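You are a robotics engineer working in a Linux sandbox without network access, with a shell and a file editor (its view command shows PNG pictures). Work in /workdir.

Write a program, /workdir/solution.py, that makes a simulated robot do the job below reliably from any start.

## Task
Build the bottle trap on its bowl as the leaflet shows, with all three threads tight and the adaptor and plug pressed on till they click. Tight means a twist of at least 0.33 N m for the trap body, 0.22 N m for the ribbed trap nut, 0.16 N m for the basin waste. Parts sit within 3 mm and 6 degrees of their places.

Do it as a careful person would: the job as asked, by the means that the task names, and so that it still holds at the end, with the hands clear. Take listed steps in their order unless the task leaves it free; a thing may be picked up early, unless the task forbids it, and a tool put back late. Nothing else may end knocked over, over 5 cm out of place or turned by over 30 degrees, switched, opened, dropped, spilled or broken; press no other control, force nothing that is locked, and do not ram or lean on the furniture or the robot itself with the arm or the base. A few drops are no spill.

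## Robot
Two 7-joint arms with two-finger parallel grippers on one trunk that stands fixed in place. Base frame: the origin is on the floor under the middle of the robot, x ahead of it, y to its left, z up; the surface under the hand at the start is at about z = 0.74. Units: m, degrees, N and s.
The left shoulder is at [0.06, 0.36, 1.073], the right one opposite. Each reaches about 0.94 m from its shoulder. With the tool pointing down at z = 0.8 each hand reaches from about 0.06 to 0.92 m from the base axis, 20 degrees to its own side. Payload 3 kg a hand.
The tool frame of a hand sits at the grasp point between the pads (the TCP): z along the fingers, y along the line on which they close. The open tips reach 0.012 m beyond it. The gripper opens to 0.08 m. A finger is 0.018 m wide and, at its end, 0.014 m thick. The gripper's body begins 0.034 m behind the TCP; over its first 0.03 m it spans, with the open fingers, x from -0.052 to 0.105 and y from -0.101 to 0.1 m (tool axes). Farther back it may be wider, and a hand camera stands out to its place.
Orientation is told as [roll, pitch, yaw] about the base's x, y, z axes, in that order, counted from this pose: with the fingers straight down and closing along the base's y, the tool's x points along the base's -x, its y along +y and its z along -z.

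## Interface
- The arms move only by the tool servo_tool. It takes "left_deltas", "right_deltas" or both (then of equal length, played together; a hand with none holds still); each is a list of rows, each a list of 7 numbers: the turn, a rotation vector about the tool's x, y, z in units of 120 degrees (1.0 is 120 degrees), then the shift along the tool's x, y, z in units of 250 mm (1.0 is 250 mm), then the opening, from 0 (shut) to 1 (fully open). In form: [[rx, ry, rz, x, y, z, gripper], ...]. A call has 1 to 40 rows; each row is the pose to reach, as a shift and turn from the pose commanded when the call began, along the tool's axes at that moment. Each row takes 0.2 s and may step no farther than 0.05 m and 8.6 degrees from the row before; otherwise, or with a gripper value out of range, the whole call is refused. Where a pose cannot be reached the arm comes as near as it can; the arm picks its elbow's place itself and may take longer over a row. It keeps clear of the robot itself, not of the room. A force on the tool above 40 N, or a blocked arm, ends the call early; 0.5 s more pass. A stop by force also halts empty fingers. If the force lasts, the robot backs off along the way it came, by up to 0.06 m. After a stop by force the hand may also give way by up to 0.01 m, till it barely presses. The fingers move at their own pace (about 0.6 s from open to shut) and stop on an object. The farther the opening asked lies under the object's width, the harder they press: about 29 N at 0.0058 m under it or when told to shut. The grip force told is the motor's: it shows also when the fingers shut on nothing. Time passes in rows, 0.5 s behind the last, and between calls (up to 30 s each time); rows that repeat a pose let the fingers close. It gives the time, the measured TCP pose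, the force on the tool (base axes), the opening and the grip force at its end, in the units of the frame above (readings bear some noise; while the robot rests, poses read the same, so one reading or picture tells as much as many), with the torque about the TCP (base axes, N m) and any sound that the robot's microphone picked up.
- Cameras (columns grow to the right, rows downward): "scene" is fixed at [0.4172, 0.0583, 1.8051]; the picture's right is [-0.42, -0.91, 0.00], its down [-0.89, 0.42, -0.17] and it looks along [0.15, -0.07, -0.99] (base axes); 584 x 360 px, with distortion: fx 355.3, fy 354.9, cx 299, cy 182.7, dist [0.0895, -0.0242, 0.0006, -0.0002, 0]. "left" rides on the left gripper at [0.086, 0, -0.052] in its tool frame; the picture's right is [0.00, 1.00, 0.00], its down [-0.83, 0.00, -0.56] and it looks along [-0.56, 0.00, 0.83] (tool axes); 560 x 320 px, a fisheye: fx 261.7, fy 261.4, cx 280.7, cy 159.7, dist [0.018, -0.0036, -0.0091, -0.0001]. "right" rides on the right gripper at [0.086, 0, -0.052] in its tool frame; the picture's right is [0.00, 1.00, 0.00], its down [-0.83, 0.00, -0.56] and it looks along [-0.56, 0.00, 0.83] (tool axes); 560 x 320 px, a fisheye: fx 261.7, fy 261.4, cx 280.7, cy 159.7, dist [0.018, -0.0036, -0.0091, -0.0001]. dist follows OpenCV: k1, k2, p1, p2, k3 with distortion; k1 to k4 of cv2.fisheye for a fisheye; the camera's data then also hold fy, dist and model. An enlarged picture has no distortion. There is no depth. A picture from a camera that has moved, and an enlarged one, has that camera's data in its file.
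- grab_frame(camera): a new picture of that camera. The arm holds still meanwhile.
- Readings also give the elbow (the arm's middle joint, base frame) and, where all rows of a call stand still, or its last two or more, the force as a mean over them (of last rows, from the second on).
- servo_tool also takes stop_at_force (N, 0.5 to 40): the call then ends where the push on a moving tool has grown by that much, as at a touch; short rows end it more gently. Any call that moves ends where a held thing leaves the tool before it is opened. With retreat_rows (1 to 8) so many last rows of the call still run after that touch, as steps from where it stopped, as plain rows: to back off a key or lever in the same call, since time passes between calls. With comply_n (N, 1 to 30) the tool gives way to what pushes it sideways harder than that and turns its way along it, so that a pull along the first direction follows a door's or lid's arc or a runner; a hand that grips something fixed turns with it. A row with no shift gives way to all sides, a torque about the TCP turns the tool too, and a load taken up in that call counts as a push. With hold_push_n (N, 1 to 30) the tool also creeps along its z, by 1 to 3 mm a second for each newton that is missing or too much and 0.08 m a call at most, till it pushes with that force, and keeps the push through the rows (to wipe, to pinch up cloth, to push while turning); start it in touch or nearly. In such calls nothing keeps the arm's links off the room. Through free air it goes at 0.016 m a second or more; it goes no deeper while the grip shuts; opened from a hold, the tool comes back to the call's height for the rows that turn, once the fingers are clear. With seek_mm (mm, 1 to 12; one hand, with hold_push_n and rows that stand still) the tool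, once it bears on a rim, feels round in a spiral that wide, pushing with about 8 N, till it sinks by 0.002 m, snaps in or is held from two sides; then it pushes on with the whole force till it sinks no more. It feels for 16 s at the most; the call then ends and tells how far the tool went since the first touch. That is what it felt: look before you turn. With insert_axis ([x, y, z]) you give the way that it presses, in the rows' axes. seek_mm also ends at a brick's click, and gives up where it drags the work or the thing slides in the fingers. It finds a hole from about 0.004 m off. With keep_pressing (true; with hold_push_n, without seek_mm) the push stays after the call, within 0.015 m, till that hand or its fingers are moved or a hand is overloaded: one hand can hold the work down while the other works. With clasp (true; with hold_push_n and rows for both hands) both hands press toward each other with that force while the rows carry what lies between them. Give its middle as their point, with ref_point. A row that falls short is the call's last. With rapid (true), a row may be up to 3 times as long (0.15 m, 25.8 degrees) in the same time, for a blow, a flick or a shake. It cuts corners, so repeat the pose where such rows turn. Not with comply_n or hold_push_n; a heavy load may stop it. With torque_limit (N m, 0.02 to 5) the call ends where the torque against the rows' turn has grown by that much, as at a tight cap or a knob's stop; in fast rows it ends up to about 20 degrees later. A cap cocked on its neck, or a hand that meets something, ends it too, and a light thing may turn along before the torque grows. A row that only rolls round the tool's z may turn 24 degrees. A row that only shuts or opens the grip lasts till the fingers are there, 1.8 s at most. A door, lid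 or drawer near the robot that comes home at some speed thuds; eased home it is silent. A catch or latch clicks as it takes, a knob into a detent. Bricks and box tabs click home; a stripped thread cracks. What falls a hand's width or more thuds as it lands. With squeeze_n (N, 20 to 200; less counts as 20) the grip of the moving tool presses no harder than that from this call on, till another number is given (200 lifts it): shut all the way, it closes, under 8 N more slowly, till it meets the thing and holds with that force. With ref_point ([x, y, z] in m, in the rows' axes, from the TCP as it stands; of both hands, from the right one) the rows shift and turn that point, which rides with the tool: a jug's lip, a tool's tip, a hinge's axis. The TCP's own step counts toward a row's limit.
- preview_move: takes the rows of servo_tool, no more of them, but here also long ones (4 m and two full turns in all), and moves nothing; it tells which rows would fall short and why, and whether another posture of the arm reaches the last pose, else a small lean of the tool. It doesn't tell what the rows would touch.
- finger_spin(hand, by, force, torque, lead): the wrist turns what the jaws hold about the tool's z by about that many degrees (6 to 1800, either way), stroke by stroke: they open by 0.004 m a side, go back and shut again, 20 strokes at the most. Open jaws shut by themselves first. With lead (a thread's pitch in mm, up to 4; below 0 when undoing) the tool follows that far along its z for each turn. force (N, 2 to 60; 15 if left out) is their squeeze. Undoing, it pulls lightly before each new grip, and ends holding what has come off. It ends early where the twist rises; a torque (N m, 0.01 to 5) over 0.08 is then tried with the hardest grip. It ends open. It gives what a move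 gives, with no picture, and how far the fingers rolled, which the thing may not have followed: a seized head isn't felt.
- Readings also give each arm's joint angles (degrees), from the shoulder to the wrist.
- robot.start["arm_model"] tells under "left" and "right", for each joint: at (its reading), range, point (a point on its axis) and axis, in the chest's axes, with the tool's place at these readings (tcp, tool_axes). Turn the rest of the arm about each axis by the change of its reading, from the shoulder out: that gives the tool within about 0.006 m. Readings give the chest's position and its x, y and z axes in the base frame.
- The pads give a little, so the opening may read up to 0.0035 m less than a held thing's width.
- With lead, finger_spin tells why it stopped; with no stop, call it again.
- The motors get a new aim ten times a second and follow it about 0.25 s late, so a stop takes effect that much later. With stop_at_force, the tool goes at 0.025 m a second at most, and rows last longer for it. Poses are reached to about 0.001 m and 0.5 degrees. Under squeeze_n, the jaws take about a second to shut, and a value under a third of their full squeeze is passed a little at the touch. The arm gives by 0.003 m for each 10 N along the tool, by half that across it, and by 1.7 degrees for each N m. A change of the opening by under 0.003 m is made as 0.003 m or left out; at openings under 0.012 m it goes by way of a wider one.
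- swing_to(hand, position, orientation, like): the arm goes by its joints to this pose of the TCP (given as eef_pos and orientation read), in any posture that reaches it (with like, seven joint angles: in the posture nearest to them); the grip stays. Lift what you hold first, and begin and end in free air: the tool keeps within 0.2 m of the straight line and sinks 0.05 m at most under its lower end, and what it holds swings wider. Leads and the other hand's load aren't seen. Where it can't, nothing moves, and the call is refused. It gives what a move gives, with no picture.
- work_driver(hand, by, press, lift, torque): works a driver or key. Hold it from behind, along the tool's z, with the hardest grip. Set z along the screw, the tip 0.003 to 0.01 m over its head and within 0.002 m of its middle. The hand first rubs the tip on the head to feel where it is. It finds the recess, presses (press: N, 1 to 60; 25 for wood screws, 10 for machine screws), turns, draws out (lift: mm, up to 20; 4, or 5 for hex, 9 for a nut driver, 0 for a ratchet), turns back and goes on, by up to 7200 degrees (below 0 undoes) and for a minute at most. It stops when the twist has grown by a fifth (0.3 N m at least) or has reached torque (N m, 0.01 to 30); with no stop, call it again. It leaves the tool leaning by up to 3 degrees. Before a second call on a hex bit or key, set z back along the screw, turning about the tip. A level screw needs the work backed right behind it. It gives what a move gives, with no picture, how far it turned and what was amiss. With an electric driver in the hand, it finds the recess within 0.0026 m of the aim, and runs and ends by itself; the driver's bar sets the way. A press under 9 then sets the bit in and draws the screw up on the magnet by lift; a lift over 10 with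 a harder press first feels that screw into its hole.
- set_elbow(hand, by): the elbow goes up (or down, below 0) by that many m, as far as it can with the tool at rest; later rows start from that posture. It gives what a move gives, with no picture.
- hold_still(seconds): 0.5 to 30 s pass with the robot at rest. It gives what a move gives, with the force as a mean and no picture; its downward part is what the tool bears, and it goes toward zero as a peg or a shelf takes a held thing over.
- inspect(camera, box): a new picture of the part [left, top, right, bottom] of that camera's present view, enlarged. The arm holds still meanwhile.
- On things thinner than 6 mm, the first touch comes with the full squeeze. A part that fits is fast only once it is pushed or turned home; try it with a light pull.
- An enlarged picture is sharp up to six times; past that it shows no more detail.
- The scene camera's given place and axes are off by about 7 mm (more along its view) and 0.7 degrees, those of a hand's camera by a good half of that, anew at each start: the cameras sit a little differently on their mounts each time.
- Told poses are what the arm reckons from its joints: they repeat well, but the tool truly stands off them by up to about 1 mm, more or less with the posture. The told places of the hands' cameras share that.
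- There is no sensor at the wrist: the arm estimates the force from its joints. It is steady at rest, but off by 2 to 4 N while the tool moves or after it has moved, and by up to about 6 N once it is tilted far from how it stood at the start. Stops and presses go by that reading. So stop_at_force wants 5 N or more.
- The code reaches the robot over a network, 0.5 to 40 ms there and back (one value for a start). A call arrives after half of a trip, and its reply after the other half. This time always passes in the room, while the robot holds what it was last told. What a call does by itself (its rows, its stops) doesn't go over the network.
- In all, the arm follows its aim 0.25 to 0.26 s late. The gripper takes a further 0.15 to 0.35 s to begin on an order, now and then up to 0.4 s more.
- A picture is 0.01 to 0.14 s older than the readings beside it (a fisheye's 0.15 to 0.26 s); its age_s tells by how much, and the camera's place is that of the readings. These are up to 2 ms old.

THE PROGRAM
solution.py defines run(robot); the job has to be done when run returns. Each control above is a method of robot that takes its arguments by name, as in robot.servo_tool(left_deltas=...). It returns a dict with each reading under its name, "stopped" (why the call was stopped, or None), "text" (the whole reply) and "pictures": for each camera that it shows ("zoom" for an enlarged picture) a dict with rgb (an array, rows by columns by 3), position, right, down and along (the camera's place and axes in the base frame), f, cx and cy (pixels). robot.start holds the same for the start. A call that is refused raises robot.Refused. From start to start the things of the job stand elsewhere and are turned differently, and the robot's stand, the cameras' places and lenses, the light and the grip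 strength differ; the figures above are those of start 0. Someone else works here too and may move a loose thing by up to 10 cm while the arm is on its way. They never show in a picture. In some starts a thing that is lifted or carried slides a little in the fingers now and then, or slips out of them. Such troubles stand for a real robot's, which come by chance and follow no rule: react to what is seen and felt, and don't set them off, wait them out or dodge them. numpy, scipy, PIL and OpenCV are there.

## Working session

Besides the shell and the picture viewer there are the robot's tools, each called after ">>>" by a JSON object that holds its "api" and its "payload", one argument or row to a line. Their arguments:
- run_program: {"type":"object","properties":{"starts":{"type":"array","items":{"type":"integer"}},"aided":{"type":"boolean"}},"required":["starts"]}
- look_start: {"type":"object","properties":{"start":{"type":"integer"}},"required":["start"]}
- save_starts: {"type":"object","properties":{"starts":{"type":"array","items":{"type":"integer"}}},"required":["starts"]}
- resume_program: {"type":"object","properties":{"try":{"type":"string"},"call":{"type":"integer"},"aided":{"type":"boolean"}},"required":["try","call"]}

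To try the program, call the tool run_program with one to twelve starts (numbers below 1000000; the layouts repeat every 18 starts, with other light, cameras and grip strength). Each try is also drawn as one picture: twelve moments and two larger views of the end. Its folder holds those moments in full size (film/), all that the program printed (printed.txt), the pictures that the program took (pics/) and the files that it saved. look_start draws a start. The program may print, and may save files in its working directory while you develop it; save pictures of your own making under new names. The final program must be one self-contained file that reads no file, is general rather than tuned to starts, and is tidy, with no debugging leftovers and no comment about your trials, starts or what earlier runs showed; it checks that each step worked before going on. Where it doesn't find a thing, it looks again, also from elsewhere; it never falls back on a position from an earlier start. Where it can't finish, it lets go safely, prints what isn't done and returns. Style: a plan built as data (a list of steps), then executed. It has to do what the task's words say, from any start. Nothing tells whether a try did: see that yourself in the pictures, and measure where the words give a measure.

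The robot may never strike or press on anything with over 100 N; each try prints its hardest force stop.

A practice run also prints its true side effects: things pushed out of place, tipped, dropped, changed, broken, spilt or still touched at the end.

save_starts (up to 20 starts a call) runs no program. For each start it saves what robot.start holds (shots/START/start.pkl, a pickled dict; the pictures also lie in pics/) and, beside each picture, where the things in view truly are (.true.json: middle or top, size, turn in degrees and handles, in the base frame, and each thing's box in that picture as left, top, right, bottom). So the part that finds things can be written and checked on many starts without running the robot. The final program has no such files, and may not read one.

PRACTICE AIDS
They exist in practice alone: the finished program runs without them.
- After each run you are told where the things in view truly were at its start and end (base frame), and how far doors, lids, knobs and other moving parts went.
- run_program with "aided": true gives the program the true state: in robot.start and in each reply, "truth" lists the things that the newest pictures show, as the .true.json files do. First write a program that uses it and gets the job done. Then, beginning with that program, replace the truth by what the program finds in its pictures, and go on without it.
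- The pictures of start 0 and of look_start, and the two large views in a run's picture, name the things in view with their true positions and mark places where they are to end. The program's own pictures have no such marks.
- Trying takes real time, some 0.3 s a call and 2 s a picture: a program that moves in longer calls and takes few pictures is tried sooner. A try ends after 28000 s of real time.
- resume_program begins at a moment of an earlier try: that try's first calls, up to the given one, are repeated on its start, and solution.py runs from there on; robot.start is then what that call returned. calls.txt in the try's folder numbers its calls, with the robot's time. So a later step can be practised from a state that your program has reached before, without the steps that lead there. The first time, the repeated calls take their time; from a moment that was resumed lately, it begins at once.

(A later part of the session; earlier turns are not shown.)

```bash
cd /workdir && cat src/d_arms.py; cat dev/tail.py dev/st.py dev/replay.py dev/r23.py dev/lg.sh
```

```text
# ---------------------------------------------------------------- the arms

LENS = np.array([0.086, 0, -0.052])
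WIDEST = 0.08
HAND = np.vstack([Box(low, high, grain=8).skin for low, high in (
    ((-23, -101, -112), (23, 101, -34)), ((-54, -18, -84), (-23, 18, -46)), ((74, -18, -88), (113, 18, -48)),
    ((23, -18, -104), (85, 18, -72)), ((-40, -100, -160), (40, 100, -112)), ((-50, -50, -260), (50, 50, -112)))])


class Mishap(Exception):
    """Something did not go as meant; the step may try again."""


class Drop(Mishap):
    def __init__(self, name, pose):
        super().__init__(f"the {PARTS[name].title} slipped out of the fingers")
        self.name, self.pose = name, pose


@lru_cache(maxsize=None)
def fingers(millimetres):
    """The fingers at that opening, in the tool's frame."""
    half = millimetres / 2
    return Shape(*(Box((-width, half, low), (width, half + thick, high), place=turn("z", side))
                   for side in (0, 180)
                   for width, thick, low, high in ((6, 12, 9, 12), (9, 15, -3, 9), (10, 20, -15, -3), (11, 26, -34, -15))))


def gripper(opening):
    return np.vstack([HAND, fingers(round(opening / MM)).skin])


class Linkage:
    """An arm's joints, to tell beforehand which poses it reaches and how easily."""
    SEEDS = np.radians([[0, 20, 0, 120, roll, 50, spin] for roll in (-100, 0, 100) for spin in (-150, -45, 60)])

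    def __init__(self, model, chest):
        self.rest, (self.low, self.high) = np.radians(model["at"]), np.radians(model["range"]).T
        self.points, self.axes = apply(chest, np.array(model["point"])), unit(np.array(model["axis"])) @ chest[:3, :3].T
        self.tool = np.eye(4)
        self.tool[:3] = chest[:3] @ np.r_[np.c_[np.transpose(model["tool_axes"]), model["tcp"]], [[0, 0, 0, 1]]]

    def forward(self, joints):
        """For each posture the tool's pose, and each joint's place and axis."""
        turned, moved = np.tile(np.eye(3), (len(joints), 1, 1)), np.zeros((len(joints), 3))
        places, axes = [], []
        for point, axis, angles in zip(self.points, self.axes, (joints - self.rest).T):
            places.append(moved + turned @ point)
            axes.append(turned @ axis)
            turned = turned @ Rotation.from_rotvec(angles[:, None] * axis).as_matrix()
            moved = places[-1] - turned @ point
        poses = np.tile(np.eye(4), (len(joints), 1, 1))
        poses[:, :3, :3], poses[:, :3, 3] = turned, moved
        return poses @ self.tool, np.stack(places, 1), np.stack(axes, 1)

    def solve(self, goals):
        """For each goal a posture with the elbow up, and its strain: infinite where there is none."""
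        joints, goals = np.tile(self.SEEDS, (len(goals), 1)), np.repeat(goals, len(self.SEEDS), 0)
        for left in range(36, 0, -1):
            poses, places, axes = self.forward(joints)
            miss = np.c_[goals[:, :3, 3] - poses[:, :3, 3],
                         0.3 * Rotation.from_matrix(goals[:, :3, :3] @ poses[:, :3, :3].transpose(0, 2, 1)).as_rotvec()]
            slopes = np.concatenate([np.cross(axes, poses[:, None, :3, 3] - places), 0.3 * axes], 2)
            wish = 0.5 * (np.maximum(self.low + 0.3 - joints, 0) - np.maximum(joints - self.high + 0.3, 0))
            wish[:, 2] -= 0.3 * joints[:, 2]
            wish *= left > 5
            rest = (miss - (wish[:, None] @ slopes)[:, 0])[..., None]
            step = wish + (slopes @ np.linalg.solve(slopes.transpose(0, 2, 1) @ slopes + 2e-4 * np.eye(6), rest))[..., 0]
            joints = np.clip(joints + step / np.maximum(1, np.abs(step).max(1, keepdims=True) / 0.4), self.low, self.high)
        room = np.degrees(np.minimum(joints - self.low, self.high - joints))
        stretch = length(places[:, 5] - places[:, 1])
        strain = (np.maximum(0, 40 - np.delete(room, 3, 1)).sum(1) / 20 + np.maximum(0, stretch - 0.64) / 0.04
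                  + np.maximum(0, 0.45 - joints[:, 5]) * 5 + 0.3 * np.abs(joints[:, 4]) + np.abs(joints[:, 2]))
        strain[(length(miss) > MM) | (room.min(1) < 12) | (stretch > 0.712)] = np.inf
        best = strain.reshape(-1, len(self.SEEDS)).argmin(1) + np.arange(0, len(goals), len(self.SEEDS))
        return joints[best], strain[best]


@dataclass
class Load:
    """A part in the fingers: its pose in the tool's frame, the opening that it leaves, and where it was taken."""
    name: str
    pose: np.ndarray
    width: float
    taken: np.ndarray

    @property
    def pinched(self):
        return self.width < 0.01

    @property
    def opening(self):
        """The opening that lets it go."""
        return 0.012 if self.pinched else self.width + 0.016


class Arm:
    """One arm's controls. pose is the measured pose of its tool, aim the commanded one."""

    def __init__(self, robot, side):
        self.robot, self.side, self.sign = robot, side, 1 if side == "left" else -1
        chest = shift(*robot.start["chest position"])
        chest[:3, :3] = np.transpose(robot.start["chest axes"])
        self.linkage = Linkage(robot.start["arm_model"][side], chest)
        self.camera, self.load, self.engaged = Camera(np.zeros(6)), None, False
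        self.home = shift(0.36, 0.56 * self.sign, 1.15) @ turn("z", 30 * self.sign) @ DOWN
        self.read(robot.start)
        self.aim, self.opening = self.pose, min(self.width, WIDEST)

    def read(self, reply):
        self.pose = shift(*reply[f"{self.side}_eef_pos"]) @ turn("xyz", reply[f"{self.side}_orientation"]) @ DOWN
        self.joints, self.width = np.radians(reply[f"{self.side}_joint angles"]), reply[f"{self.side}_width"]
        self.twist = np.dot(reply[f"{self.side}_torque"], self.pose[:3, 2])
        self.squeeze = reply[f"{self.side}_gripper_force"]

    def call(self, control, **arguments):
        try:
            reply = getattr(self.robot, control)(**arguments)
        except self.robot.Refused as refusal:
            raise Mishap(f"{control} was refused: {refusal}") from None
        if f"{self.side}_eef_pos" in reply:
            self.read(reply)
        return reply

    def check_load(self, reply):
        if self.load and ("left the tool" in reply["text"] or self.width < 0.5 * self.load.width):
            load, self.load = self.load, None
            raise Drop(load.name, self.pose @ load.pose)

    def follow(self, poses, **options):
        """Play these poses as rows; gives the last reply."""
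        for first in range(0, len(poses), 40):
            start, batch = self.aim, poses[first:first + 40]
            changes = [untwist(inverse(start) @ pose) for pose in batch]
            rows = [[*np.degrees(change[3:]) / 120, *change[:3] / 0.25, self.opening / WIDEST] for change in changes]
            reply = self.call("servo_tool", **{f"{self.side}_deltas": np.array(rows).tolist()}, **options)
            self.aim = batch[-1]
            if "on the row's line" in reply["text"]:
                way = unit(batch[-1][:3, 3] - start[:3, 3])
                self.aim = moved_to(self.aim, start[:3, 3] + way * np.dot(self.pose[:3, 3] - start[:3, 3], way))
            elif reply["stopped"] or "out of reach" in reply["text"]:
                self.aim = self.pose
            self.check_load(reply)
            if self.aim is not batch[-1]:
                break
        return reply

    def rows_to(self, goal, step, start=None):
        start = self.aim if start is None else start
        distance, degrees = apart(start, goal)
        count = max(1, int(np.ceil(max(distance / step, degrees / 7))))
        return [between(start, goal, (k + 1) / count) for k in range(count)]

    def glide(self, poses):
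        """Go through free air along these rows; tells whether the tool got there."""
        reply = self.follow(poses + poses[-1:])
        if reply["stopped"] and "reach" not in reply["stopped"]:
            raise Mishap(f"the {self.side} arm was stopped: {reply['stopped']}")
        if not near(self.pose, self.aim, MM, 0.7):
            self.aim = self.pose
        return near(self.pose, poses[-1], 5 * MM, 3)

    def move(self, goal, step=0.03):
        if not self.glide(self.rows_to(goal, step)):
            raise Mishap(f"the {self.side} arm fell short")

    def swing(self, goal, joints):
        orientation = Rotation.from_matrix((goal @ DOWN)[:3, :3]).as_euler("xyz", degrees=True)
        reply = self.call("swing_to", hand=self.side, position=goal[:3, 3].tolist(), orientation=orientation.tolist(),
                          like=np.degrees(joints).tolist())
        self.aim = goal if near(self.pose, goal, MM, 0.7) else self.pose
        self.check_load(reply)

    def feel(self, goal, force=6, step=3 * MM):
        """Go straight toward the goal, slower at the end, till the tool meets that force; gives the reply."""
        last = between(goal, self.aim, min(1, 0.01 / max(apart(goal, self.aim)[0], MM)))
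        return self.follow(self.rows_to(last, step) + self.rows_to(goal, min(step, 1.5 * MM), last), stop_at_force=force)

    def rise(self, height):
        self.move(raised(self.aim, height), 0.015)

    def set_jaws(self, opening, squeeze=200):
        if abs(opening - self.opening) > MM:
            self.opening, self.load = min(opening, WIDEST), None
            self.follow([self.aim] * (2 if opening else 3), squeeze_n=squeeze)

    def spin(self, **arguments):
        reply = self.call("finger_spin", hand=self.side, **arguments)
        self.aim, self.opening = self.pose, min(self.width, WIDEST)
        wound, eased = self.linkage.forward(self.joints * [[1] * 7, [1] * 6 + [0.85]])[0]
        self.move(self.aim @ inverse(wound) @ eased)
        return reply

    def wring(self, torque):
        """Roll on by small steps till the torque's reading has fallen to this and stays there; tells whether it did."""
        for _ in range(30):
            self.follow([self.aim @ turn("z", 0.8)] * 2)
            if self.twist < torque:
                self.call("hold_still", seconds=0.5)
                if self.twist < torque:
                    return True
        return False

    def viewpoint(self, point, distance, yaw, lean, slant):
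        """The pose, leaning outward, that has the point that far from the camera and slant degrees off the fingers."""
        x, y, _ = point - self.linkage.points[1]
        return (shift(*point) @ turn("z", np.degrees(np.arctan2(y, x))) @ turn("y", -lean) @ turn("z", yaw) @ DOWN
                @ shift(*(-LENS - distance * turn("y", -slant)[:3, 2])))

    def look(self, point, radius):
        """An enlarged picture of what lies within that radius of the point."""
        x, y, z = apply(inverse(self.pose @ shift(*LENS) @ turn("y", -34.3)), point)
        lens = self.robot.start["pictures"][self.side]
        size = np.array(lens["rgb"].shape[1::-1])
        centre = unit(np.array([y, -x])) * np.arctan2(np.hypot(x, y), z) * lens["f"] + (lens["cx"], lens["cy"])
        half = np.clip(lens["f"] * np.arctan(radius / length(np.array([x, y, z]))), 47, size[1] / 2 - 1)
        centre = np.clip(centre, half, size - half)
        box = np.r_[centre - half, centre + half].astype(int).tolist()
        return Picture(self.call("inspect", camera=self.side, box=box)["pictures"]["zoom"], self.camera)

    def look_wide(self):
        return Picture(self.call("grab_frame", camera=self.side)["pictures"][self.side], self.camera)
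# ---------------------------------------------------------------- development only
import json, pickle, time, traceback
np.set_printoptions(suppress=True, linewidth=200, precision=1)
CFG = json.load(open('/workdir/dev/cfg.json'))
TRUE = dict(bowl='trap bowl', seal='bowl seal', dip='dip tube', body='trap body', pipe='inlet pipe', cone='cone seal', slip='slip ring', nut='ribbed trap nut', adaptor='waste adaptor', waste='basin waste', plug='click plug')
DEV = dict(calls=0, truth={}, clock=0, t0=time.time(), pics=0, shots=[])
LOG = None
def log(*a):
    global LOG
    LOG = LOG or open('log.txt', 'w'); print(f"[{DEV['calls']} {DEV['clock']:.0f}s]", *a, file=LOG, flush=True)
def versus(name, pose):
    t = DEV['truth'].get(TRUE[name])
    if t is None: return f"at {apply(pose, PARTS[name].shape.middle) * 1e3} tilt {tilt(pose):.0f}"
    mid = apply(pose, PARTS[name].shape.middle + [0.014 * (name == 'body'), 0, 0])
    return f"err {(mid - t['centre']) * 1e3} tilt {tilt(pose):.0f}/{t['tilt']} true {np.array(t['centre']) * 1e3} yaw {t['yaw']} ft {t['foot_top_z']}"
_call = Arm.call
def call(self, control, **k):
    DEV['calls'] += 1
    try: r = _call(self, control, **k)
    except Mishap as m:
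        DEV['calls'] -= 1; log('REFUSED', m); raise
    DEV['clock'] = r.get('clock', DEV['clock'])
    for t in r.get('truth', []): DEV['truth'][t['name']] = t
    x = ' | '.join(l for l in r['text'].split('\n') if not l.startswith(('left_', 'right_', 'clock', 'chest', 'left joints', 'right joints')))
    x = x.replace("the force on the tool changed by as much as was asked; the commanded pose now lies on the row's line, as far along as the tool got", 'TOUCH')
    s = self.side
    if control not in ('inspect', 'grab_frame'):
        log(f"  . {s[0]} {control[:5]}{len(k.get(s + '_deltas', []))} {self.pose[:3, 3] * 1e3} {np.array(r[s + '_orientation'])} w{self.width * 1e3:.1f} g{r[s + '_gripper_force']:.0f} F{np.array(r[s + '_contact_force'])} Tz{self.twist:.2f} q7 {np.degrees(self.joints[6]):.0f} {x[:260]}")
    if control in ('inspect', 'grab_frame') and CFG.get('keep'):
        d = dict(list(r['pictures'].values())[0]); d['rgb'] = cv2.imencode('.png', d['rgb'])[1]
        DEV['shots'].append((DEV['calls'], s, d, self.camera.error.copy(), r.get('truth')))
    return r
Arm.call = call
_match = match
def match(shape, guesses, picture, covers, reach, doubt):
    share, pose = _match(shape, guesses, picture, covers, reach, doubt)
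    name = next(n for n, p in PARTS.items() if p.shape is shape)
    DEV['pics'] += 1; tag = f"ov{DEV['pics']:03d}_{name}"
    log(f"{tag} share {share:.2f} moved {(pose - guesses[0])[:3, 3] * 1e3} {versus(name, pose)}")
    im = np.ascontiguousarray(picture.rgb[..., ::-1]); pts, _, _, hit = picture.pairs(shape, pose, covers, 0.5 * MM)
    for u, h in zip(picture.pixels(pts), hit): cv2.circle(im, tuple(np.round(u * 8).astype(int).tolist()), 9, (0, 255, 0) if h else (255, 0, 255), -1, cv2.LINE_AA, 3)
    cv2.putText(im, f"{tag} {share:.2f}", (5, 22), 0, 0.7, (0, 255, 255), 2); cv2.imwrite(tag + '.jpg', im)
    if CFG.get('keep'):
        names = {id(p.shape): n for n, p in PARTS.items()}
        DEV['shots'].append((DEV['calls'], 'match', tag, picture.told, picture.camera.error.copy(), guesses[:1], [(names.get(id(c)) or round(c.solids[0].low[1] * 2e3), p) for c, p in covers], len(guesses), len(reach), share, pose, DEV['truth'].get(TRUE[name])))
    return share, pose
_hunt = hunt
def hunt(part, stances, *a):
    t = time.process_time(); found = _hunt(part, stances, *a); share, pose = (found + [(0, None)])[0]; name = next(n for n, p in PARTS.items() if p is part)
    log(f"hunt {name} x{len(stances)} {share:.2f} {time.process_time() - t:.0f}s", '' if pose is None else versus(name, pose), [round(f[0], 2) for f in found[1:3]])
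    return found
_cal = Scout.calibrate
def cal(self, arm):
    _cal(self, arm); log('calibrated', arm.side, arm.camera.error * [1e3, 1e3, 1e3, 57.3, 57.3, 57.3], versus('bowl', self.bench.board), 'leaflet', self.bench.leaflet[:3, 3] * 1e3, (DEV['truth'].get('bottle trap leaflet') or {}).get('centre'))
Scout.calibrate = cal
_choose = Fitter.choose
def choose(self, name, seat=None, flipping=False, margin=ROOMY):
    c = _choose(self, name, seat, flipping, margin); log('choose', name, 'seat' * (seat is not None), 'flip' * flipping, 'tight' * (margin < ROOMY), c and (c[0].side, c[1].lean, c[1].pinch, c[1].across.round(2).tolist())); return c
Fitter.choose = choose
class Stop(Exception): pass
def wrap(cls):
    do = cls.do
    def run_step(self, fitter):
        k = PLAN.index(self)
        if DEV.pop('restore', None):
            fitter.bench.__dict__.update(STATE['bench'])
            for arm, (error, aim, opening) in zip(fitter.arms, STATE['arms']): arm.camera.error = error
            exec(CFG.get('patch', ''), globals(), dict(fitter=fitter, bench=fitter.bench, step=self))
        if str(self) == CFG.get('stop'): raise Stop
        number = k + DEV.get('first', 0)
        log(f"=== {number} {self} (try {fitter.setbacks}) real {time.time() - DEV['t0']:.0f}s cpu {time.process_time():.0f}s")
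        if not fitter.setbacks:
            start = fitter.arms[0].robot.start
            pickle.dump(dict(step=number, calls=DEV['calls'], truth=DEV['truth'], bench=fitter.bench.__dict__, arms=[(a.camera.error, a.aim, a.opening) for a in fitter.arms],
                             start=dict(arm_model=start['arm_model'], pictures={s: {**start['pictures'][s], 'rgb': np.broadcast_to(np.uint8(0), (320, 560, 1))} for s in ('left', 'right')})), open(f'state{number}.pkl', 'wb'))
        try:
            if self.name in CFG.get('aside', []) and not fitter.setbacks:
                log('ASIDE', self.name); fitter.put_aside(fitter.pick(self.name))
            if CFG.get('prove'): fitter.bench.toppled.add('pipe')
            do(self, fitter)
        except Mishap as m:
            log('MISHAP', m); DEV['mishaps'] = DEV.get('mishaps', 0) + 1
            if DEV['mishaps'] >= CFG.get('mishaps', 99): print('MISHAP', self, m); raise Stop
            raise
        if self.name: log('done:', versus(self.name, fitter.bench.poses[self.name]))
    cls.do = run_step
for cls in (Survey, Clear, Put, Prove, Screw, Press): wrap(cls)
_run = run
def run(robot):
    global STATE
    if robot.start['clock'] > 5:
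        CFG.update(CFG['resume'][min(CFG['resume'], key=lambda k: abs(float(k) - robot.start['clock']))])
        STATE = pickle.load(open('/workdir/runs/' + CFG['state'], 'rb')); del PLAN[:STATE['step']]
        robot.start.update(STATE['start']); DEV.update(restore=True, first=STATE['step'], calls=STATE['calls'], truth=STATE['truth'])
    for t in robot.start.get('truth', []): DEV['truth'][t['name']] = t
    try: _run(robot)
    except Stop: print('stopped early')
    except Exception: log(traceback.format_exc()); print(traceback.format_exc()[-900:])
    log(f"END real {time.time() - DEV['t0']:.0f}s cpu {time.process_time():.0f}s")
    if CFG.get('keep'): pickle.dump(DEV['shots'], open('shots.pkl', 'wb'))
exec(open('/workdir/dev/replay.py').read())
class Fake:
    def __init__(s, start): s.start = start
def load(run, k):
    S=pickle.load(open(f'/workdir/runs/{run}/state{k}.pkl','rb')); n=int(run.split('start')[1])
    start=pickle.load(open(f'/workdir/shots/{n%18}/start.pkl','rb')); start['arm_model']=S['start']['arm_model']
    F=Fitter(Fake(start)); F.bench.__dict__.update(S['bench']); return F, S
def plot(B, out, extra=()):
    R=B.relief().heights; im=cv2.applyColorMap(np.uint8(np.clip((R-.73)/.2,0,1)*255),cv2.COLORMAP_TURBO)
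    for pts in extra:
        i,j=B.relief().cells(pts); im[i,j]=255
    im=cv2.resize(im[50:450,150:750][::-1,::-1],None,fx=2,fy=2,interpolation=cv2.INTER_NEAREST)
    for n in B.poses:
        x,y,_=B.middle(n); cv2.putText(im,n,(int((0.6-y)*1000),int((1.0-x)*1000)),0,.5,(255,255,255),1)
    cv2.imwrite(out,im)
import sys, glob, json, pickle, time
for f in sorted(glob.glob('/workdir/src/[a-z]_*.py')): exec(compile(open(f).read(), f, 'exec'))
sys.path[:0]=['/workdir']; from mont import mont
np.set_printoptions(suppress=True, linewidth=200, precision=1)
def shots(run):
    S=pickle.load(open(f'/workdir/runs/{run}/shots.pkl','rb')); return [s for s in S if s[1]!='match'], [s for s in S if s[1]=='match']
def picture(s, error=None):
    d=dict(s[2]); d['rgb']=cv2.imdecode(d['rgb'],1); return Picture(d, Camera(s[3].copy() if error is None else error))
def records(run, pick=lambda tag: True):
    P,M=shots(run)
    for _,_,tag,told,error,guesses,covers,reach,doubt,share,pose,t in M:
        if not pick(tag): continue
        s=[s for s in P if np.allclose(s[2]['position'],told[:3,3],atol=1e-6) and np.allclose(s[2]['along'],told[:3,2],atol=1e-6)][-1]
        yield tag, tag.split('_')[1], picture(s,error), guesses, [(PARTS[c].shape if isinstance(c,str) else fingers(c),p) for c,p in covers], reach, doubt, share, pose, t
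def err(name,pose,t): return (apply(pose, PARTS[name].shape.middle+[.014*(name=='body'),0,0])-t['centre'])*1e3 if t else None
def draw(pic, shape, pose, covers=(), text='', edges=False):
    im=pic.rgb.copy()
    if edges: im[pic.distance.min(0)==0]=(0,255,255)
    pts,_,_,hit=pic.pairs(shape,pose,covers,.5*MM)
    for u,h in zip(pic.pixels(pts),hit): cv2.circle(im,tuple(np.round(u*8).astype(int).tolist()),9,(0,255,0) if h else (255,0,255),-1,cv2.LINE_AA,3)
    cv2.putText(im,text,(5,22),0,.7,(255,255,0),2); return im
exec(open('/workdir/dev/st.py').read())
K={s.name:i for i,s in enumerate(PLAN) if isinstance(s,Put)}
def takeable(F,name): return any(F.choose(name,None,f,m) for m in (ROOMY,TIGHT) for f in (False,True))
def dry_nudge(F,name):
    B=F.bench; pose=B.poses[name]; goals=[]
    F.travel=lambda arm,g:None
    for a in F.arms:
        a.set_jaws=lambda *k:None; a.rise=lambda h:None; a.feel=lambda g,f:(goals.append(g),{'stopped':None})[1]
    t=time.process_time()
    try: F.nudge(name)
    except Mishap: return 'NOPUSH'
    push=(goals[1]-goals[0])[:3,3]; B.poses[name]=shift(*unit(push)*NUDGE)@pose
    return f"lean {180-tilt(goals[0]):.0f} tip {goals[0][2,3]*1e3-12:.0f} way {np.degrees(np.arctan2(push[1],push[0])):.0f} {time.process_time()-t:.0f}s -> {takeable(F,name)}"
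if sys.argv[1]=='0':
    F,S=load('047_start323',16); F.bench.poses['plug']=np.load('dev/plug323.npy'); print(takeable(F,'plug'),dry_nudge(F,'plug')); sys.exit()
rng=np.random.default_rng(int(sys.argv[1]))
for name in sys.argv[2:]:
    sh=PARTS[name].shape; kinds={}
    for p in sh.resting([]): kinds.setdefault(round(tilt(p)),[]).append(p)
    for t,st in kinds.items():
        if t in (0,180) and name in('plug','waste','pipe','dip','body','cone') : continue
        out=[]
        for r in ('312','314','317','323')*2:
            F,S=load('047_start'+r,K[name]); B=F.bench; del B.poses[name]; R=B.relief()
            while True:
                p=apply(B.board,np.array([rng.uniform(-.16,.09),rng.uniform(-.42,.42),0])); pose=shift(*p)@st[rng.integers(len(st))]; sk=apply(pose,sh.skin)
                if (R.height(sk,0)<sk[:,2]+.001).all() and (R.height(sk,.005)>sk[:,2]+.002).any(): break
            B.poses[name]=pose
            out.append('.' if takeable(F,name) else f"[{(apply(inverse(B.board),p)[:2]*1e3).round()} {dry_nudge(F,name)}]")
        print(name,t,' '.join(out),flush=True)
#!/bin/bash
# lg.sh run [from-step] [width]: log without moves
awk -v s="${2:-0}" '/=== /{on=($4>=s)} on' /workdir/runs/$1/log.txt | grep -v '  \. ' | grep -v '_bowl share.*XX' | sed 's/ true \[.*//' | cut -c1-${3:-170}
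```

```bash
cd /workdir && dev/lg.sh 050_start330 4 200 | head -90; ls runs/050_start330 | head -80 | tr '\n' ' '
```

```text
[109 241s] === 4 put the trap body onto the dip tube (try 0) real 430s cpu 39s
[109 241s] choose body seat   None
[109 241s] choose body    ('right', -45, 0, [0.87, -0.5, 0.0])
[113 254s] ov043_body share 0.83 moved [0.4 0.4 0.4] err [ 0.3  0.7 -1. ] tilt 92/92
[118 265s] MISHAP the trap body slipped out of the fingers
[118 265s] === 4 put the trap body onto the dip tube (try 1) real 458s cpu 41s
[122 274s] hunt body x48 0.48 5s err [ 0.7  0.9 -1.8] tilt 91/91
[124 281s] ov044_body share 0.82 moved [-0.5 -0.6  1.3] err [ 0.2  0.3 -0.4] tilt 91/91
[124 281s] choose body seat   None
[124 281s] choose body    None
[124 281s] choose body  flip  None
[124 281s] choose body seat  tight None
[124 281s] choose body   tight None
[124 281s] choose body  flip tight None
[124 281s] choose body    None
[124 281s] choose body  flip  None
[132 310s] hunt body x48 0.60 3s err [-0.3  0.5 -1.7] tilt 91/92
[134 315s] ov045_body share 0.73 moved [-0.2 -1.2  1.2] err [-0.2 -0.5 -0.9] tilt 92/92
[134 315s] choose body seat   None
[134 315s] choose body    None
[134 315s] choose body  flip  None
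[134 315s] choose body seat  tight None
[134 315s] choose body   tight None
[134 315s] choose body  flip tight None
[134 315s] choose body    None
[134 315s] choose body  flip  None
[142 341s] hunt body x48 0.63 3s err [-0.6  0.5 -2.1] tilt 91/92
[144 346s] ov046_body share 0.75 moved [ 0.3 -0.7  1. ] err [-0.3 -0.2 -1. ] tilt 91/92
[144 346s] choose body seat   None
[144 346s] choose body    None
[144 346s] choose body  flip  None
[144 346s] choose body seat  tight None
[144 346s] choose body   tight None
[144 346s] choose body  flip tight None
[144 346s] choose body    None
[144 346s] choose body  flip  None
[152 374s] hunt body x48 0.60 3s err [-0.2  0.9 -2. ] tilt 92/92
[154 379s] ov047_body share 0.75 moved [ 0.8 -1.6  0.8] err [ 0.7 -0.6 -0.9] tilt 92/92
[154 379s] choose body seat   None
[154 379s] choose body    None
[154 379s] choose body  flip  None
[154 379s] choose body seat  tight None
[154 379s] choose body   tight None
[154 379s] choose body  flip tight None
[154 379s] choose body    None
[154 379s] choose body  flip  None
[163 416s] hunt body x48 0.64 4s err [ 0.2  0.6 -1.8] tilt 92/92
[165 423s] ov048_body share 0.69 moved [-0.1 -0.5  0.9] err [ 0.1  0.2 -0.8] tilt 91/92
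[165 423s] choose body seat   None
[165 423s] choose body    None
[165 423s] choose body  flip  None
[165 423s] choose body seat  tight None
[165 423s] choose body   tight None
[165 423s] choose body  flip tight None
[165 423s] choose body    None
[165 423s] choose body  flip  None
[169 440s] MISHAP the trap body is not where it seemed to be
[169 440s] === 4 put the trap body onto the dip tube (try 2) real 677s cpu 73s
[173 450s] hunt body x48 0.65 5s err [-0.   0.5 -1.1] tilt 92/91
[175 458s] ov049_body share 0.73 moved [ 0.2 -0.6  0.4] err [ 0.3 -0.1 -0.7] tilt 91/91
[175 458s] choose body seat   None
[175 458s] choose body    None
[175 458s] choose body  flip  None
[175 458s] choose body seat  tight None
[175 458s] choose body   tight None
[175 458s] choose body  flip tight None
[175 458s] choose body    None
[175 458s] choose body  flip  None
[184 498s] hunt body x48 0.00 3s err [-844.3 -212.   740.1] tilt 92/91
[184 498s] hunt body x192 0.00 13s err [-844.3 -212.   740.1] tilt 92/91
[198 544s] hunt body x48 0.00 8s err [-1186.1   234.9   744.4] tilt 88/91
[198 544s] hunt body x192 0.00 33s err [-1369.2   402.9   745.2] tilt 178/91
[212 601s] hunt body x48 0.00 7s err [-1185.5  -247.2   754.5] tilt 91/91
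[212 601s] hunt body x192 0.00 25s err [-1368.2   398.7   745. ] tilt 178/91
[226 655s] hunt body x48 0.00 7s err [-1088.8  -245.5   740.1] tilt 87/91
[226 655s] hunt body x192 0.17 26s err [-1241.1  -113.6   785.4] tilt 155/91
[226 655s] MISHAP the trap body is not in sight
[226 655s] === 4 put the trap body onto the dip tube (try 3) real 1057s cpu 209s
[230 694s] hunt body x48 0.00 3s err [-851.3 -215.6  735.6] tilt 92/91
[230 694s] hunt body x192 0.00 7s err [-851.3 -215.6  735.6] tilt 92/91
[244 733s] hunt body x48 0.00 7s err [-1184.1   236.7   740.8] tilt 89/91
[244 733s] hunt body x192 0.00 23s err [-1371.8   400.8   749. ] tilt 179/91
[258 787s] hunt body x48 0.00 7s err [-1048.   -245.8   728. ] tilt 88/91
[258 787s] hunt body x192 0.00 23s err [-1207.4  -136.8   753.5] tilt 159/91
[272 845s] hunt body x48 0.18 7s err [-1482.5    57.9   740. ] tilt 90/91
[272 845s] hunt body x192 0.00 27s err [-1367.9   398.2   744.8] tilt 178/91
[272 845s] MISHAP the trap body is not in sight
[272 845s] === 4 put the trap body onto the dip tube (try 4) real 1391s cpu 317s
[276 884s] hunt body x48 0.00 3s err [-849.3 -215.2  738.1] tilt 92/91
[276 884s] hunt body x192 0.00 8s err [-849.3 -215.2  738.1] tilt 92/91
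calls.txt film film.png log.txt ov001_bowl.jpg ov002_bowl.jpg ov003_bowl.jpg ov004_bowl.jpg ov005_bowl.jpg ov006_bowl.jpg ov007_bowl.jpg ov008_bowl.jpg ov009_bowl.jpg ov010_bowl.jpg ov011_bowl.jpg ov012_bowl.jpg ov013_bowl.jpg ov014_bowl.jpg ov015_bowl.jpg ov016_bowl.jpg ov017_bowl.jpg ov018_bowl.jpg ov019_bowl.jpg ov020_bowl.jpg ov021_bowl.jpg ov022_bowl.jpg ov023_bowl.jpg ov024_bowl.jpg ov025_slip.jpg ov026_body.jpg ov027_plug.jpg ov028_pipe.jpg ov029_pipe.jpg ov030_pipe.jpg ov031_seal.jpg ov032_seal.jpg ov033_seal.jpg ov034_bowl.jpg ov035_seal.jpg ov036_bowl.jpg ov037_seal.jpg ov038_dip.jpg ov039_dip.jpg ov040_dip.jpg ov041_bowl.jpg ov042_dip.jpg ov043_body.jpg ov044_body.jpg ov045_body.jpg ov046_body.jpg ov047_body.jpg ov048_body.jpg ov049_body.jpg pics printed.txt shots.pkl solution.py state0.pkl state1.pkl state2.pkl state3.pkl state4.pkl 
```

```bash
cd /workdir && dev/lg.sh 050_start328 4 200 | head -70; grep -n "left the tool" runs/050_start3*/log.txt | cut -c1-260
```

```text
[119 298s] === 4 put the trap body onto the dip tube (try 0) real 538s cpu 51s
[119 298s] choose body seat   ('right', -30, 0, [0.26, 0.97, 0.0])
[123 311s] ov042_body share 0.78 moved [ 0.2 -0.2  0.5] err [-0.8 -0.5 -0.4] tilt 92/92
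[128 321s] MISHAP the trap body slipped out of the fingers
[128 321s] === 4 put the trap body onto the dip tube (try 1) real 564s cpu 53s
[132 329s] hunt body x48 0.40 5s err [ 2.  -0.7 -0.8] tilt 94/91
[134 337s] ov043_body share 0.70 moved [-2.7  0.7 -1.8] err [-0.3 -0.5 -0.2] tilt 92/91
[134 337s] choose body seat   ('right', -45, 0, [0.87, -0.5, 0.0])
[138 349s] ov044_body share 0.77 moved [-0.3  0.1 -0.3] err [-0.8 -0.3 -0.4] tilt 91/91
[143 363s] MISHAP the trap body slipped out of the fingers
[143 363s] === 4 put the trap body onto the dip tube (try 2) real 620s cpu 60s
[147 371s] hunt body x48 0.00 3s err [-3.  -2.3  7. ] tilt 94/110
[147 371s] hunt body x192 0.21 13s err [ 31.3 -81.4  14.5] tilt 156/110
[161 415s] hunt body x48 0.00 7s err [-2.6 -0.5  2.3] tilt 94/110
[161 415s] hunt body x192 0.00 34s err [-299.4 -289.    -0.3] tilt 24/110
[175 468s] hunt body x48 0.00 8s err [-3.1 -0.6  2.6] tilt 94/110
[175 468s] hunt body x192 0.00 28s err [-199.6 -116.1   24.8] tilt 23/110
[189 524s] hunt body x48 0.00 7s err [-4.2 -3.   4.7] tilt 96/110
[189 524s] hunt body x192 0.00 26s err [-298.8 -290.6    8.5] tilt 18/110
[189 524s] MISHAP the trap body is not in sight
[189 524s] === 4 put the trap body onto the dip tube (try 3) real 940s cpu 189s
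[193 563s] hunt body x48 0.00 3s err [-6.7 -8.7 10.6] tilt 91/110
[193 563s] hunt body x192 0.21 7s err [ 31.4 -81.4  14.6] tilt 157/110
[207 600s] hunt body x48 0.00 7s err [-5.2 -3.6  7.3] tilt 94/110
[207 600s] hunt body x192 0.00 24s err [-299.3 -281.1    5.4] tilt 21/110
[221 653s] hunt body x48 0.00 8s err [-2.8 -1.   1.6] tilt 94/110
[221 653s] hunt body x192 0.00 26s err [ 44.3 -87.6   8.6] tilt 162/110
[235 711s] hunt body x48 0.00 7s err [-1.3 -0.1  0.9] tilt 94/110
[235 711s] hunt body x192 0.00 25s err [-160.1  264.7    4.4] tilt 178/110
[235 711s] MISHAP the trap body is not in sight
[235 711s] === 4 put the trap body onto the dip tube (try 4) real 1261s cpu 299s
[239 749s] hunt body x48 0.00 2s err [ 0.9 -7.7  7.1] tilt 92/110
[239 749s] hunt body x192 0.20 6s err [ 31.1 -81.5  15. ] tilt 157/110
[253 788s] hunt body x48 0.00 6s err [-2.6  0.   1.8] tilt 94/110
[253 788s] hunt body x192 0.00 23s err [-299.2 -284.4    1.4] tilt 20/110
[267 843s] hunt body x48 0.16 8s err [-2.6 -0.9  0.8] tilt 96/110
[267 843s] hunt body x192 0.15 27s err [-2.6 -0.9  0.9] tilt 96/110
[281 897s] hunt body x48 0.00 6s err [  66.4 -522.     7.1] tilt 93/110
[281 897s] hunt body x192 0.00 23s err [-299.1 -280.4    1.5] tilt 19/110
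[281 897s] MISHAP the trap body is not in sight
[281 897s] === 4 put the trap body onto the dip tube (try 5) real 1600s cpu 407s
[285 936s] hunt body x48 0.00 2s err [-6.  -8.  10.3] tilt 90/110
[285 936s] hunt body x192 0.20 6s err [ 38.4 -91.2  14.9] tilt 156/110
[299 975s] hunt body x48 0.00 7s err [-2.3 -0.2  1.6] tilt 95/110
[299 975s] hunt body x192 0.00 24s err [-298.5 -281.9    8. ] tilt 24/110
[313 1030s] hunt body x48 0.00 8s err [-2.  -0.9  1.4] tilt 89/110
[313 1030s] hunt body x192 0.00 26s err [-2.  -0.9  1.4] tilt 89/110
[327 1086s] hunt body x48 0.00 7s err [  20.2 -521.    26.1] tilt 93/110
[327 1086s] hunt body x192 0.00 25s err [-299.6 -280.2    2.3] tilt 20/110
[327 1086s] MISHAP the trap body is not in sight
[327 1086s] === 4 put the trap body onto the dip tube (try 6) real 1895s cpu 516s
[331 1126s] hunt body x48 0.00 2s err [ 2.8 -3.7  3.3] tilt 94/110
[331 1126s] hunt body x192 0.20 7s err [ 21.2 -50.9  26.7] tilt 157/110
[345 1162s] hunt body x48 0.16 8s err [-1.5 -1.1  0.8] tilt 95/110
[345 1162s] hunt body x192 0.16 26s err [-1.5 -1.1  0.8] tilt 95/110
[359 1222s] hunt body x48 0.00 8s err [-0.6 -0.2  0.8] tilt 92/110
[359 1222s] hunt body x192 0.00 27s err [-298.3 -278.3   16.3] tilt 24/110
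[373 1279s] hunt body x48 0.00 7s err [  29.4 -521.    20.1] tilt 93/110
[373 1279s] hunt body x192 0.00 24s err [-299.8 -281.3    4.7] tilt 20/110
[373 1279s] MISHAP the trap body is not in sight
[373 1279s] === 4 put the trap body onto the dip tube (try 7) real 2186s cpu 630s
[377 1319s] hunt body x48 0.00 2s err [ 4.  -3.2  1.8] tilt 93/110
[377 1319s] hunt body x192 0.20 7s err [ 21.  -51.1  26.6] tilt 157/110
[391 1360s] hunt body x48 0.00 8s err [-1.5 -0.2  1. ] tilt 95/110
[391 1360s] hunt body x192 0.00 28s err [-299.  -282.1    6.7] tilt 19/110
[405 1418s] hunt body x48 0.00 7s err [  23.5 -521.1   24.8] tilt 93/110
[405 1418s] hunt body x192 0.00 24s err [-299.6 -281.3    2.6] tilt 19/110
[419 1475s] hunt body x48 0.15 7s err [-2.5 -1.2  2.1] tilt 96/110
[419 1475s] hunt body x192 0.15 24s err [-2.5 -1.2  2.1] tilt 96/110
[419 1475s] MISHAP the trap body is not in sight
runs/050_start324/log.txt:89:[59 144s]   . l servo2 [575.  245.2 772.7] [ 5.9  0.1 30.1] w54.4 g8 F[-1.1 -0.1 -2.7] Tz-0.14 q7 44 stopped in row 2 (left hand): the held thing left the tool; the commanded pose is now the measured one
runs/050_start324/log.txt:254:[197 506s]   . r servo2 [682.3   2.5 910.9] [ -0.1  -0.1 -45.3] w37.4 g8 F[ 1.8  0.5 -0.3] Tz0.04 q7 83 stopped in row 2 (right hand): the held thing left the tool; the commanded pose is now the measured one
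runs/050_start325/log.txt:86:[56 141s]   . r servo2 [526.1 202.8 772.4] [ -5.8   0.4 -30.3] w54.3 g5 F[0.5 0.6 0.2] Tz-0.05 q7 93 stopped in row 2 (right hand): the held thing left the tool; the commanded pose is now the measured one
runs/050_start327/log.txt:102:[69 195s]   . r servo2 [423.5 252.5 772.6] [ -6.1   0.3 -15. ] w53.6 g8 F[-1.8 -3.3  0.6] Tz0.04 q7 84 stopped in row 2 (right hand): the held thing left the tool; the commanded pose is now the measured one
runs/050_start328/log.txt:173:[128 321s]   . r servo25 [ 586.3 -358.1  891.2] [ -5.8  56.4 -16.5] w0.0 g26 F[ 2.8 -1.3 -1.8] Tz0.07 q7 20 stopped in row 4 (right hand): the held thing left the tool; the commanded pose is now the measured one
runs/050_start328/log.txt:190:[143 363s]   . r servo40 [ 632.5 -262.4  913.4] [ 46.1  21.1 -15.9] w21.5 g0 F[ 3.8 -1.9 -0.4] Tz0.16 q7 -13 heard: thud | stopped in row 24 (right hand): the held thing left the tool; the commanded pose is now the measured one
runs/050_start330/log.txt:160:[118 265s]   . r servo40 [ 601.8 -344.6  885.9] [   4.3   47.5 -108.7] w1.7 g0 F[ 2.9  2.7 -0.5] Tz0.05 q7 40 stopped in row 4 (right hand): the held thing left the tool; the commanded pose is now the measured one
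runs/050_start331/log.txt:104:[72 173s]   . l servo2 [624.  249.5 771.9] [ 5.7  0.  29.9] w54.2 g8 F[-0.7 -1.3  0.1] Tz-0.01 q7 48 stopped in row 2 (left hand): the held thing left the tool; the commanded pose is now the measured one
runs/050_start331/log.txt:141:[107 237s]   . r servo3 [732.6   1.1 808.9] [  0.  -14.9  -0.1] w52.4 g1 F[ 0.  -1.2 -1.4] Tz-0.07 q7 47 stopped in row 3 (right hand): the held thing left the tool; the commanded pose is now the measured one
runs/050_start332/log.txt:88:[58 152s]   . r servo2 [625.7 103.7 772.7] [ -5.8  -0.1 -29.9] w53.7 g5 F[ 0.3 -0.6  1. ] Tz-0.04 q7 75 stopped in row 2 (right hand): the held thing left the tool; the commanded pose is now the measured one
runs/050_start334/log.txt:252:[194 561s]   . l servo2 [633.7 -99.8 914. ] [ 0.1  0.  14.6] w37.8 g6 F[1.2 0.4 0.4] Tz0.06 q7 69 stopped in row 2 (left hand): the held thing left the tool; the commanded pose is now the measured one
runs/050_start334/log.txt:452:[363 1047s]   . l servo18 [649.9   6.6 975.5] [ -2.9  -1.1 -92.9] w35.2 g0 F[ 3.1 -0.4  0.1] Tz0.29 q7 -76 heard: thud | stopped in row 12 (left hand): the held thing left the tool; the commanded pose is now the measured one
runs/050_start335/log.txt:86:[56 142s]   . r servo2 [573.8 152.8 772.5] [ -6.    0.1 -29.9] w53.2 g7 F[ 0.1 -0.6 -1.3] Tz-0.06 q7 84 stopped in row 2 (right hand): the held thing left the tool; the commanded pose is now the measured one
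```

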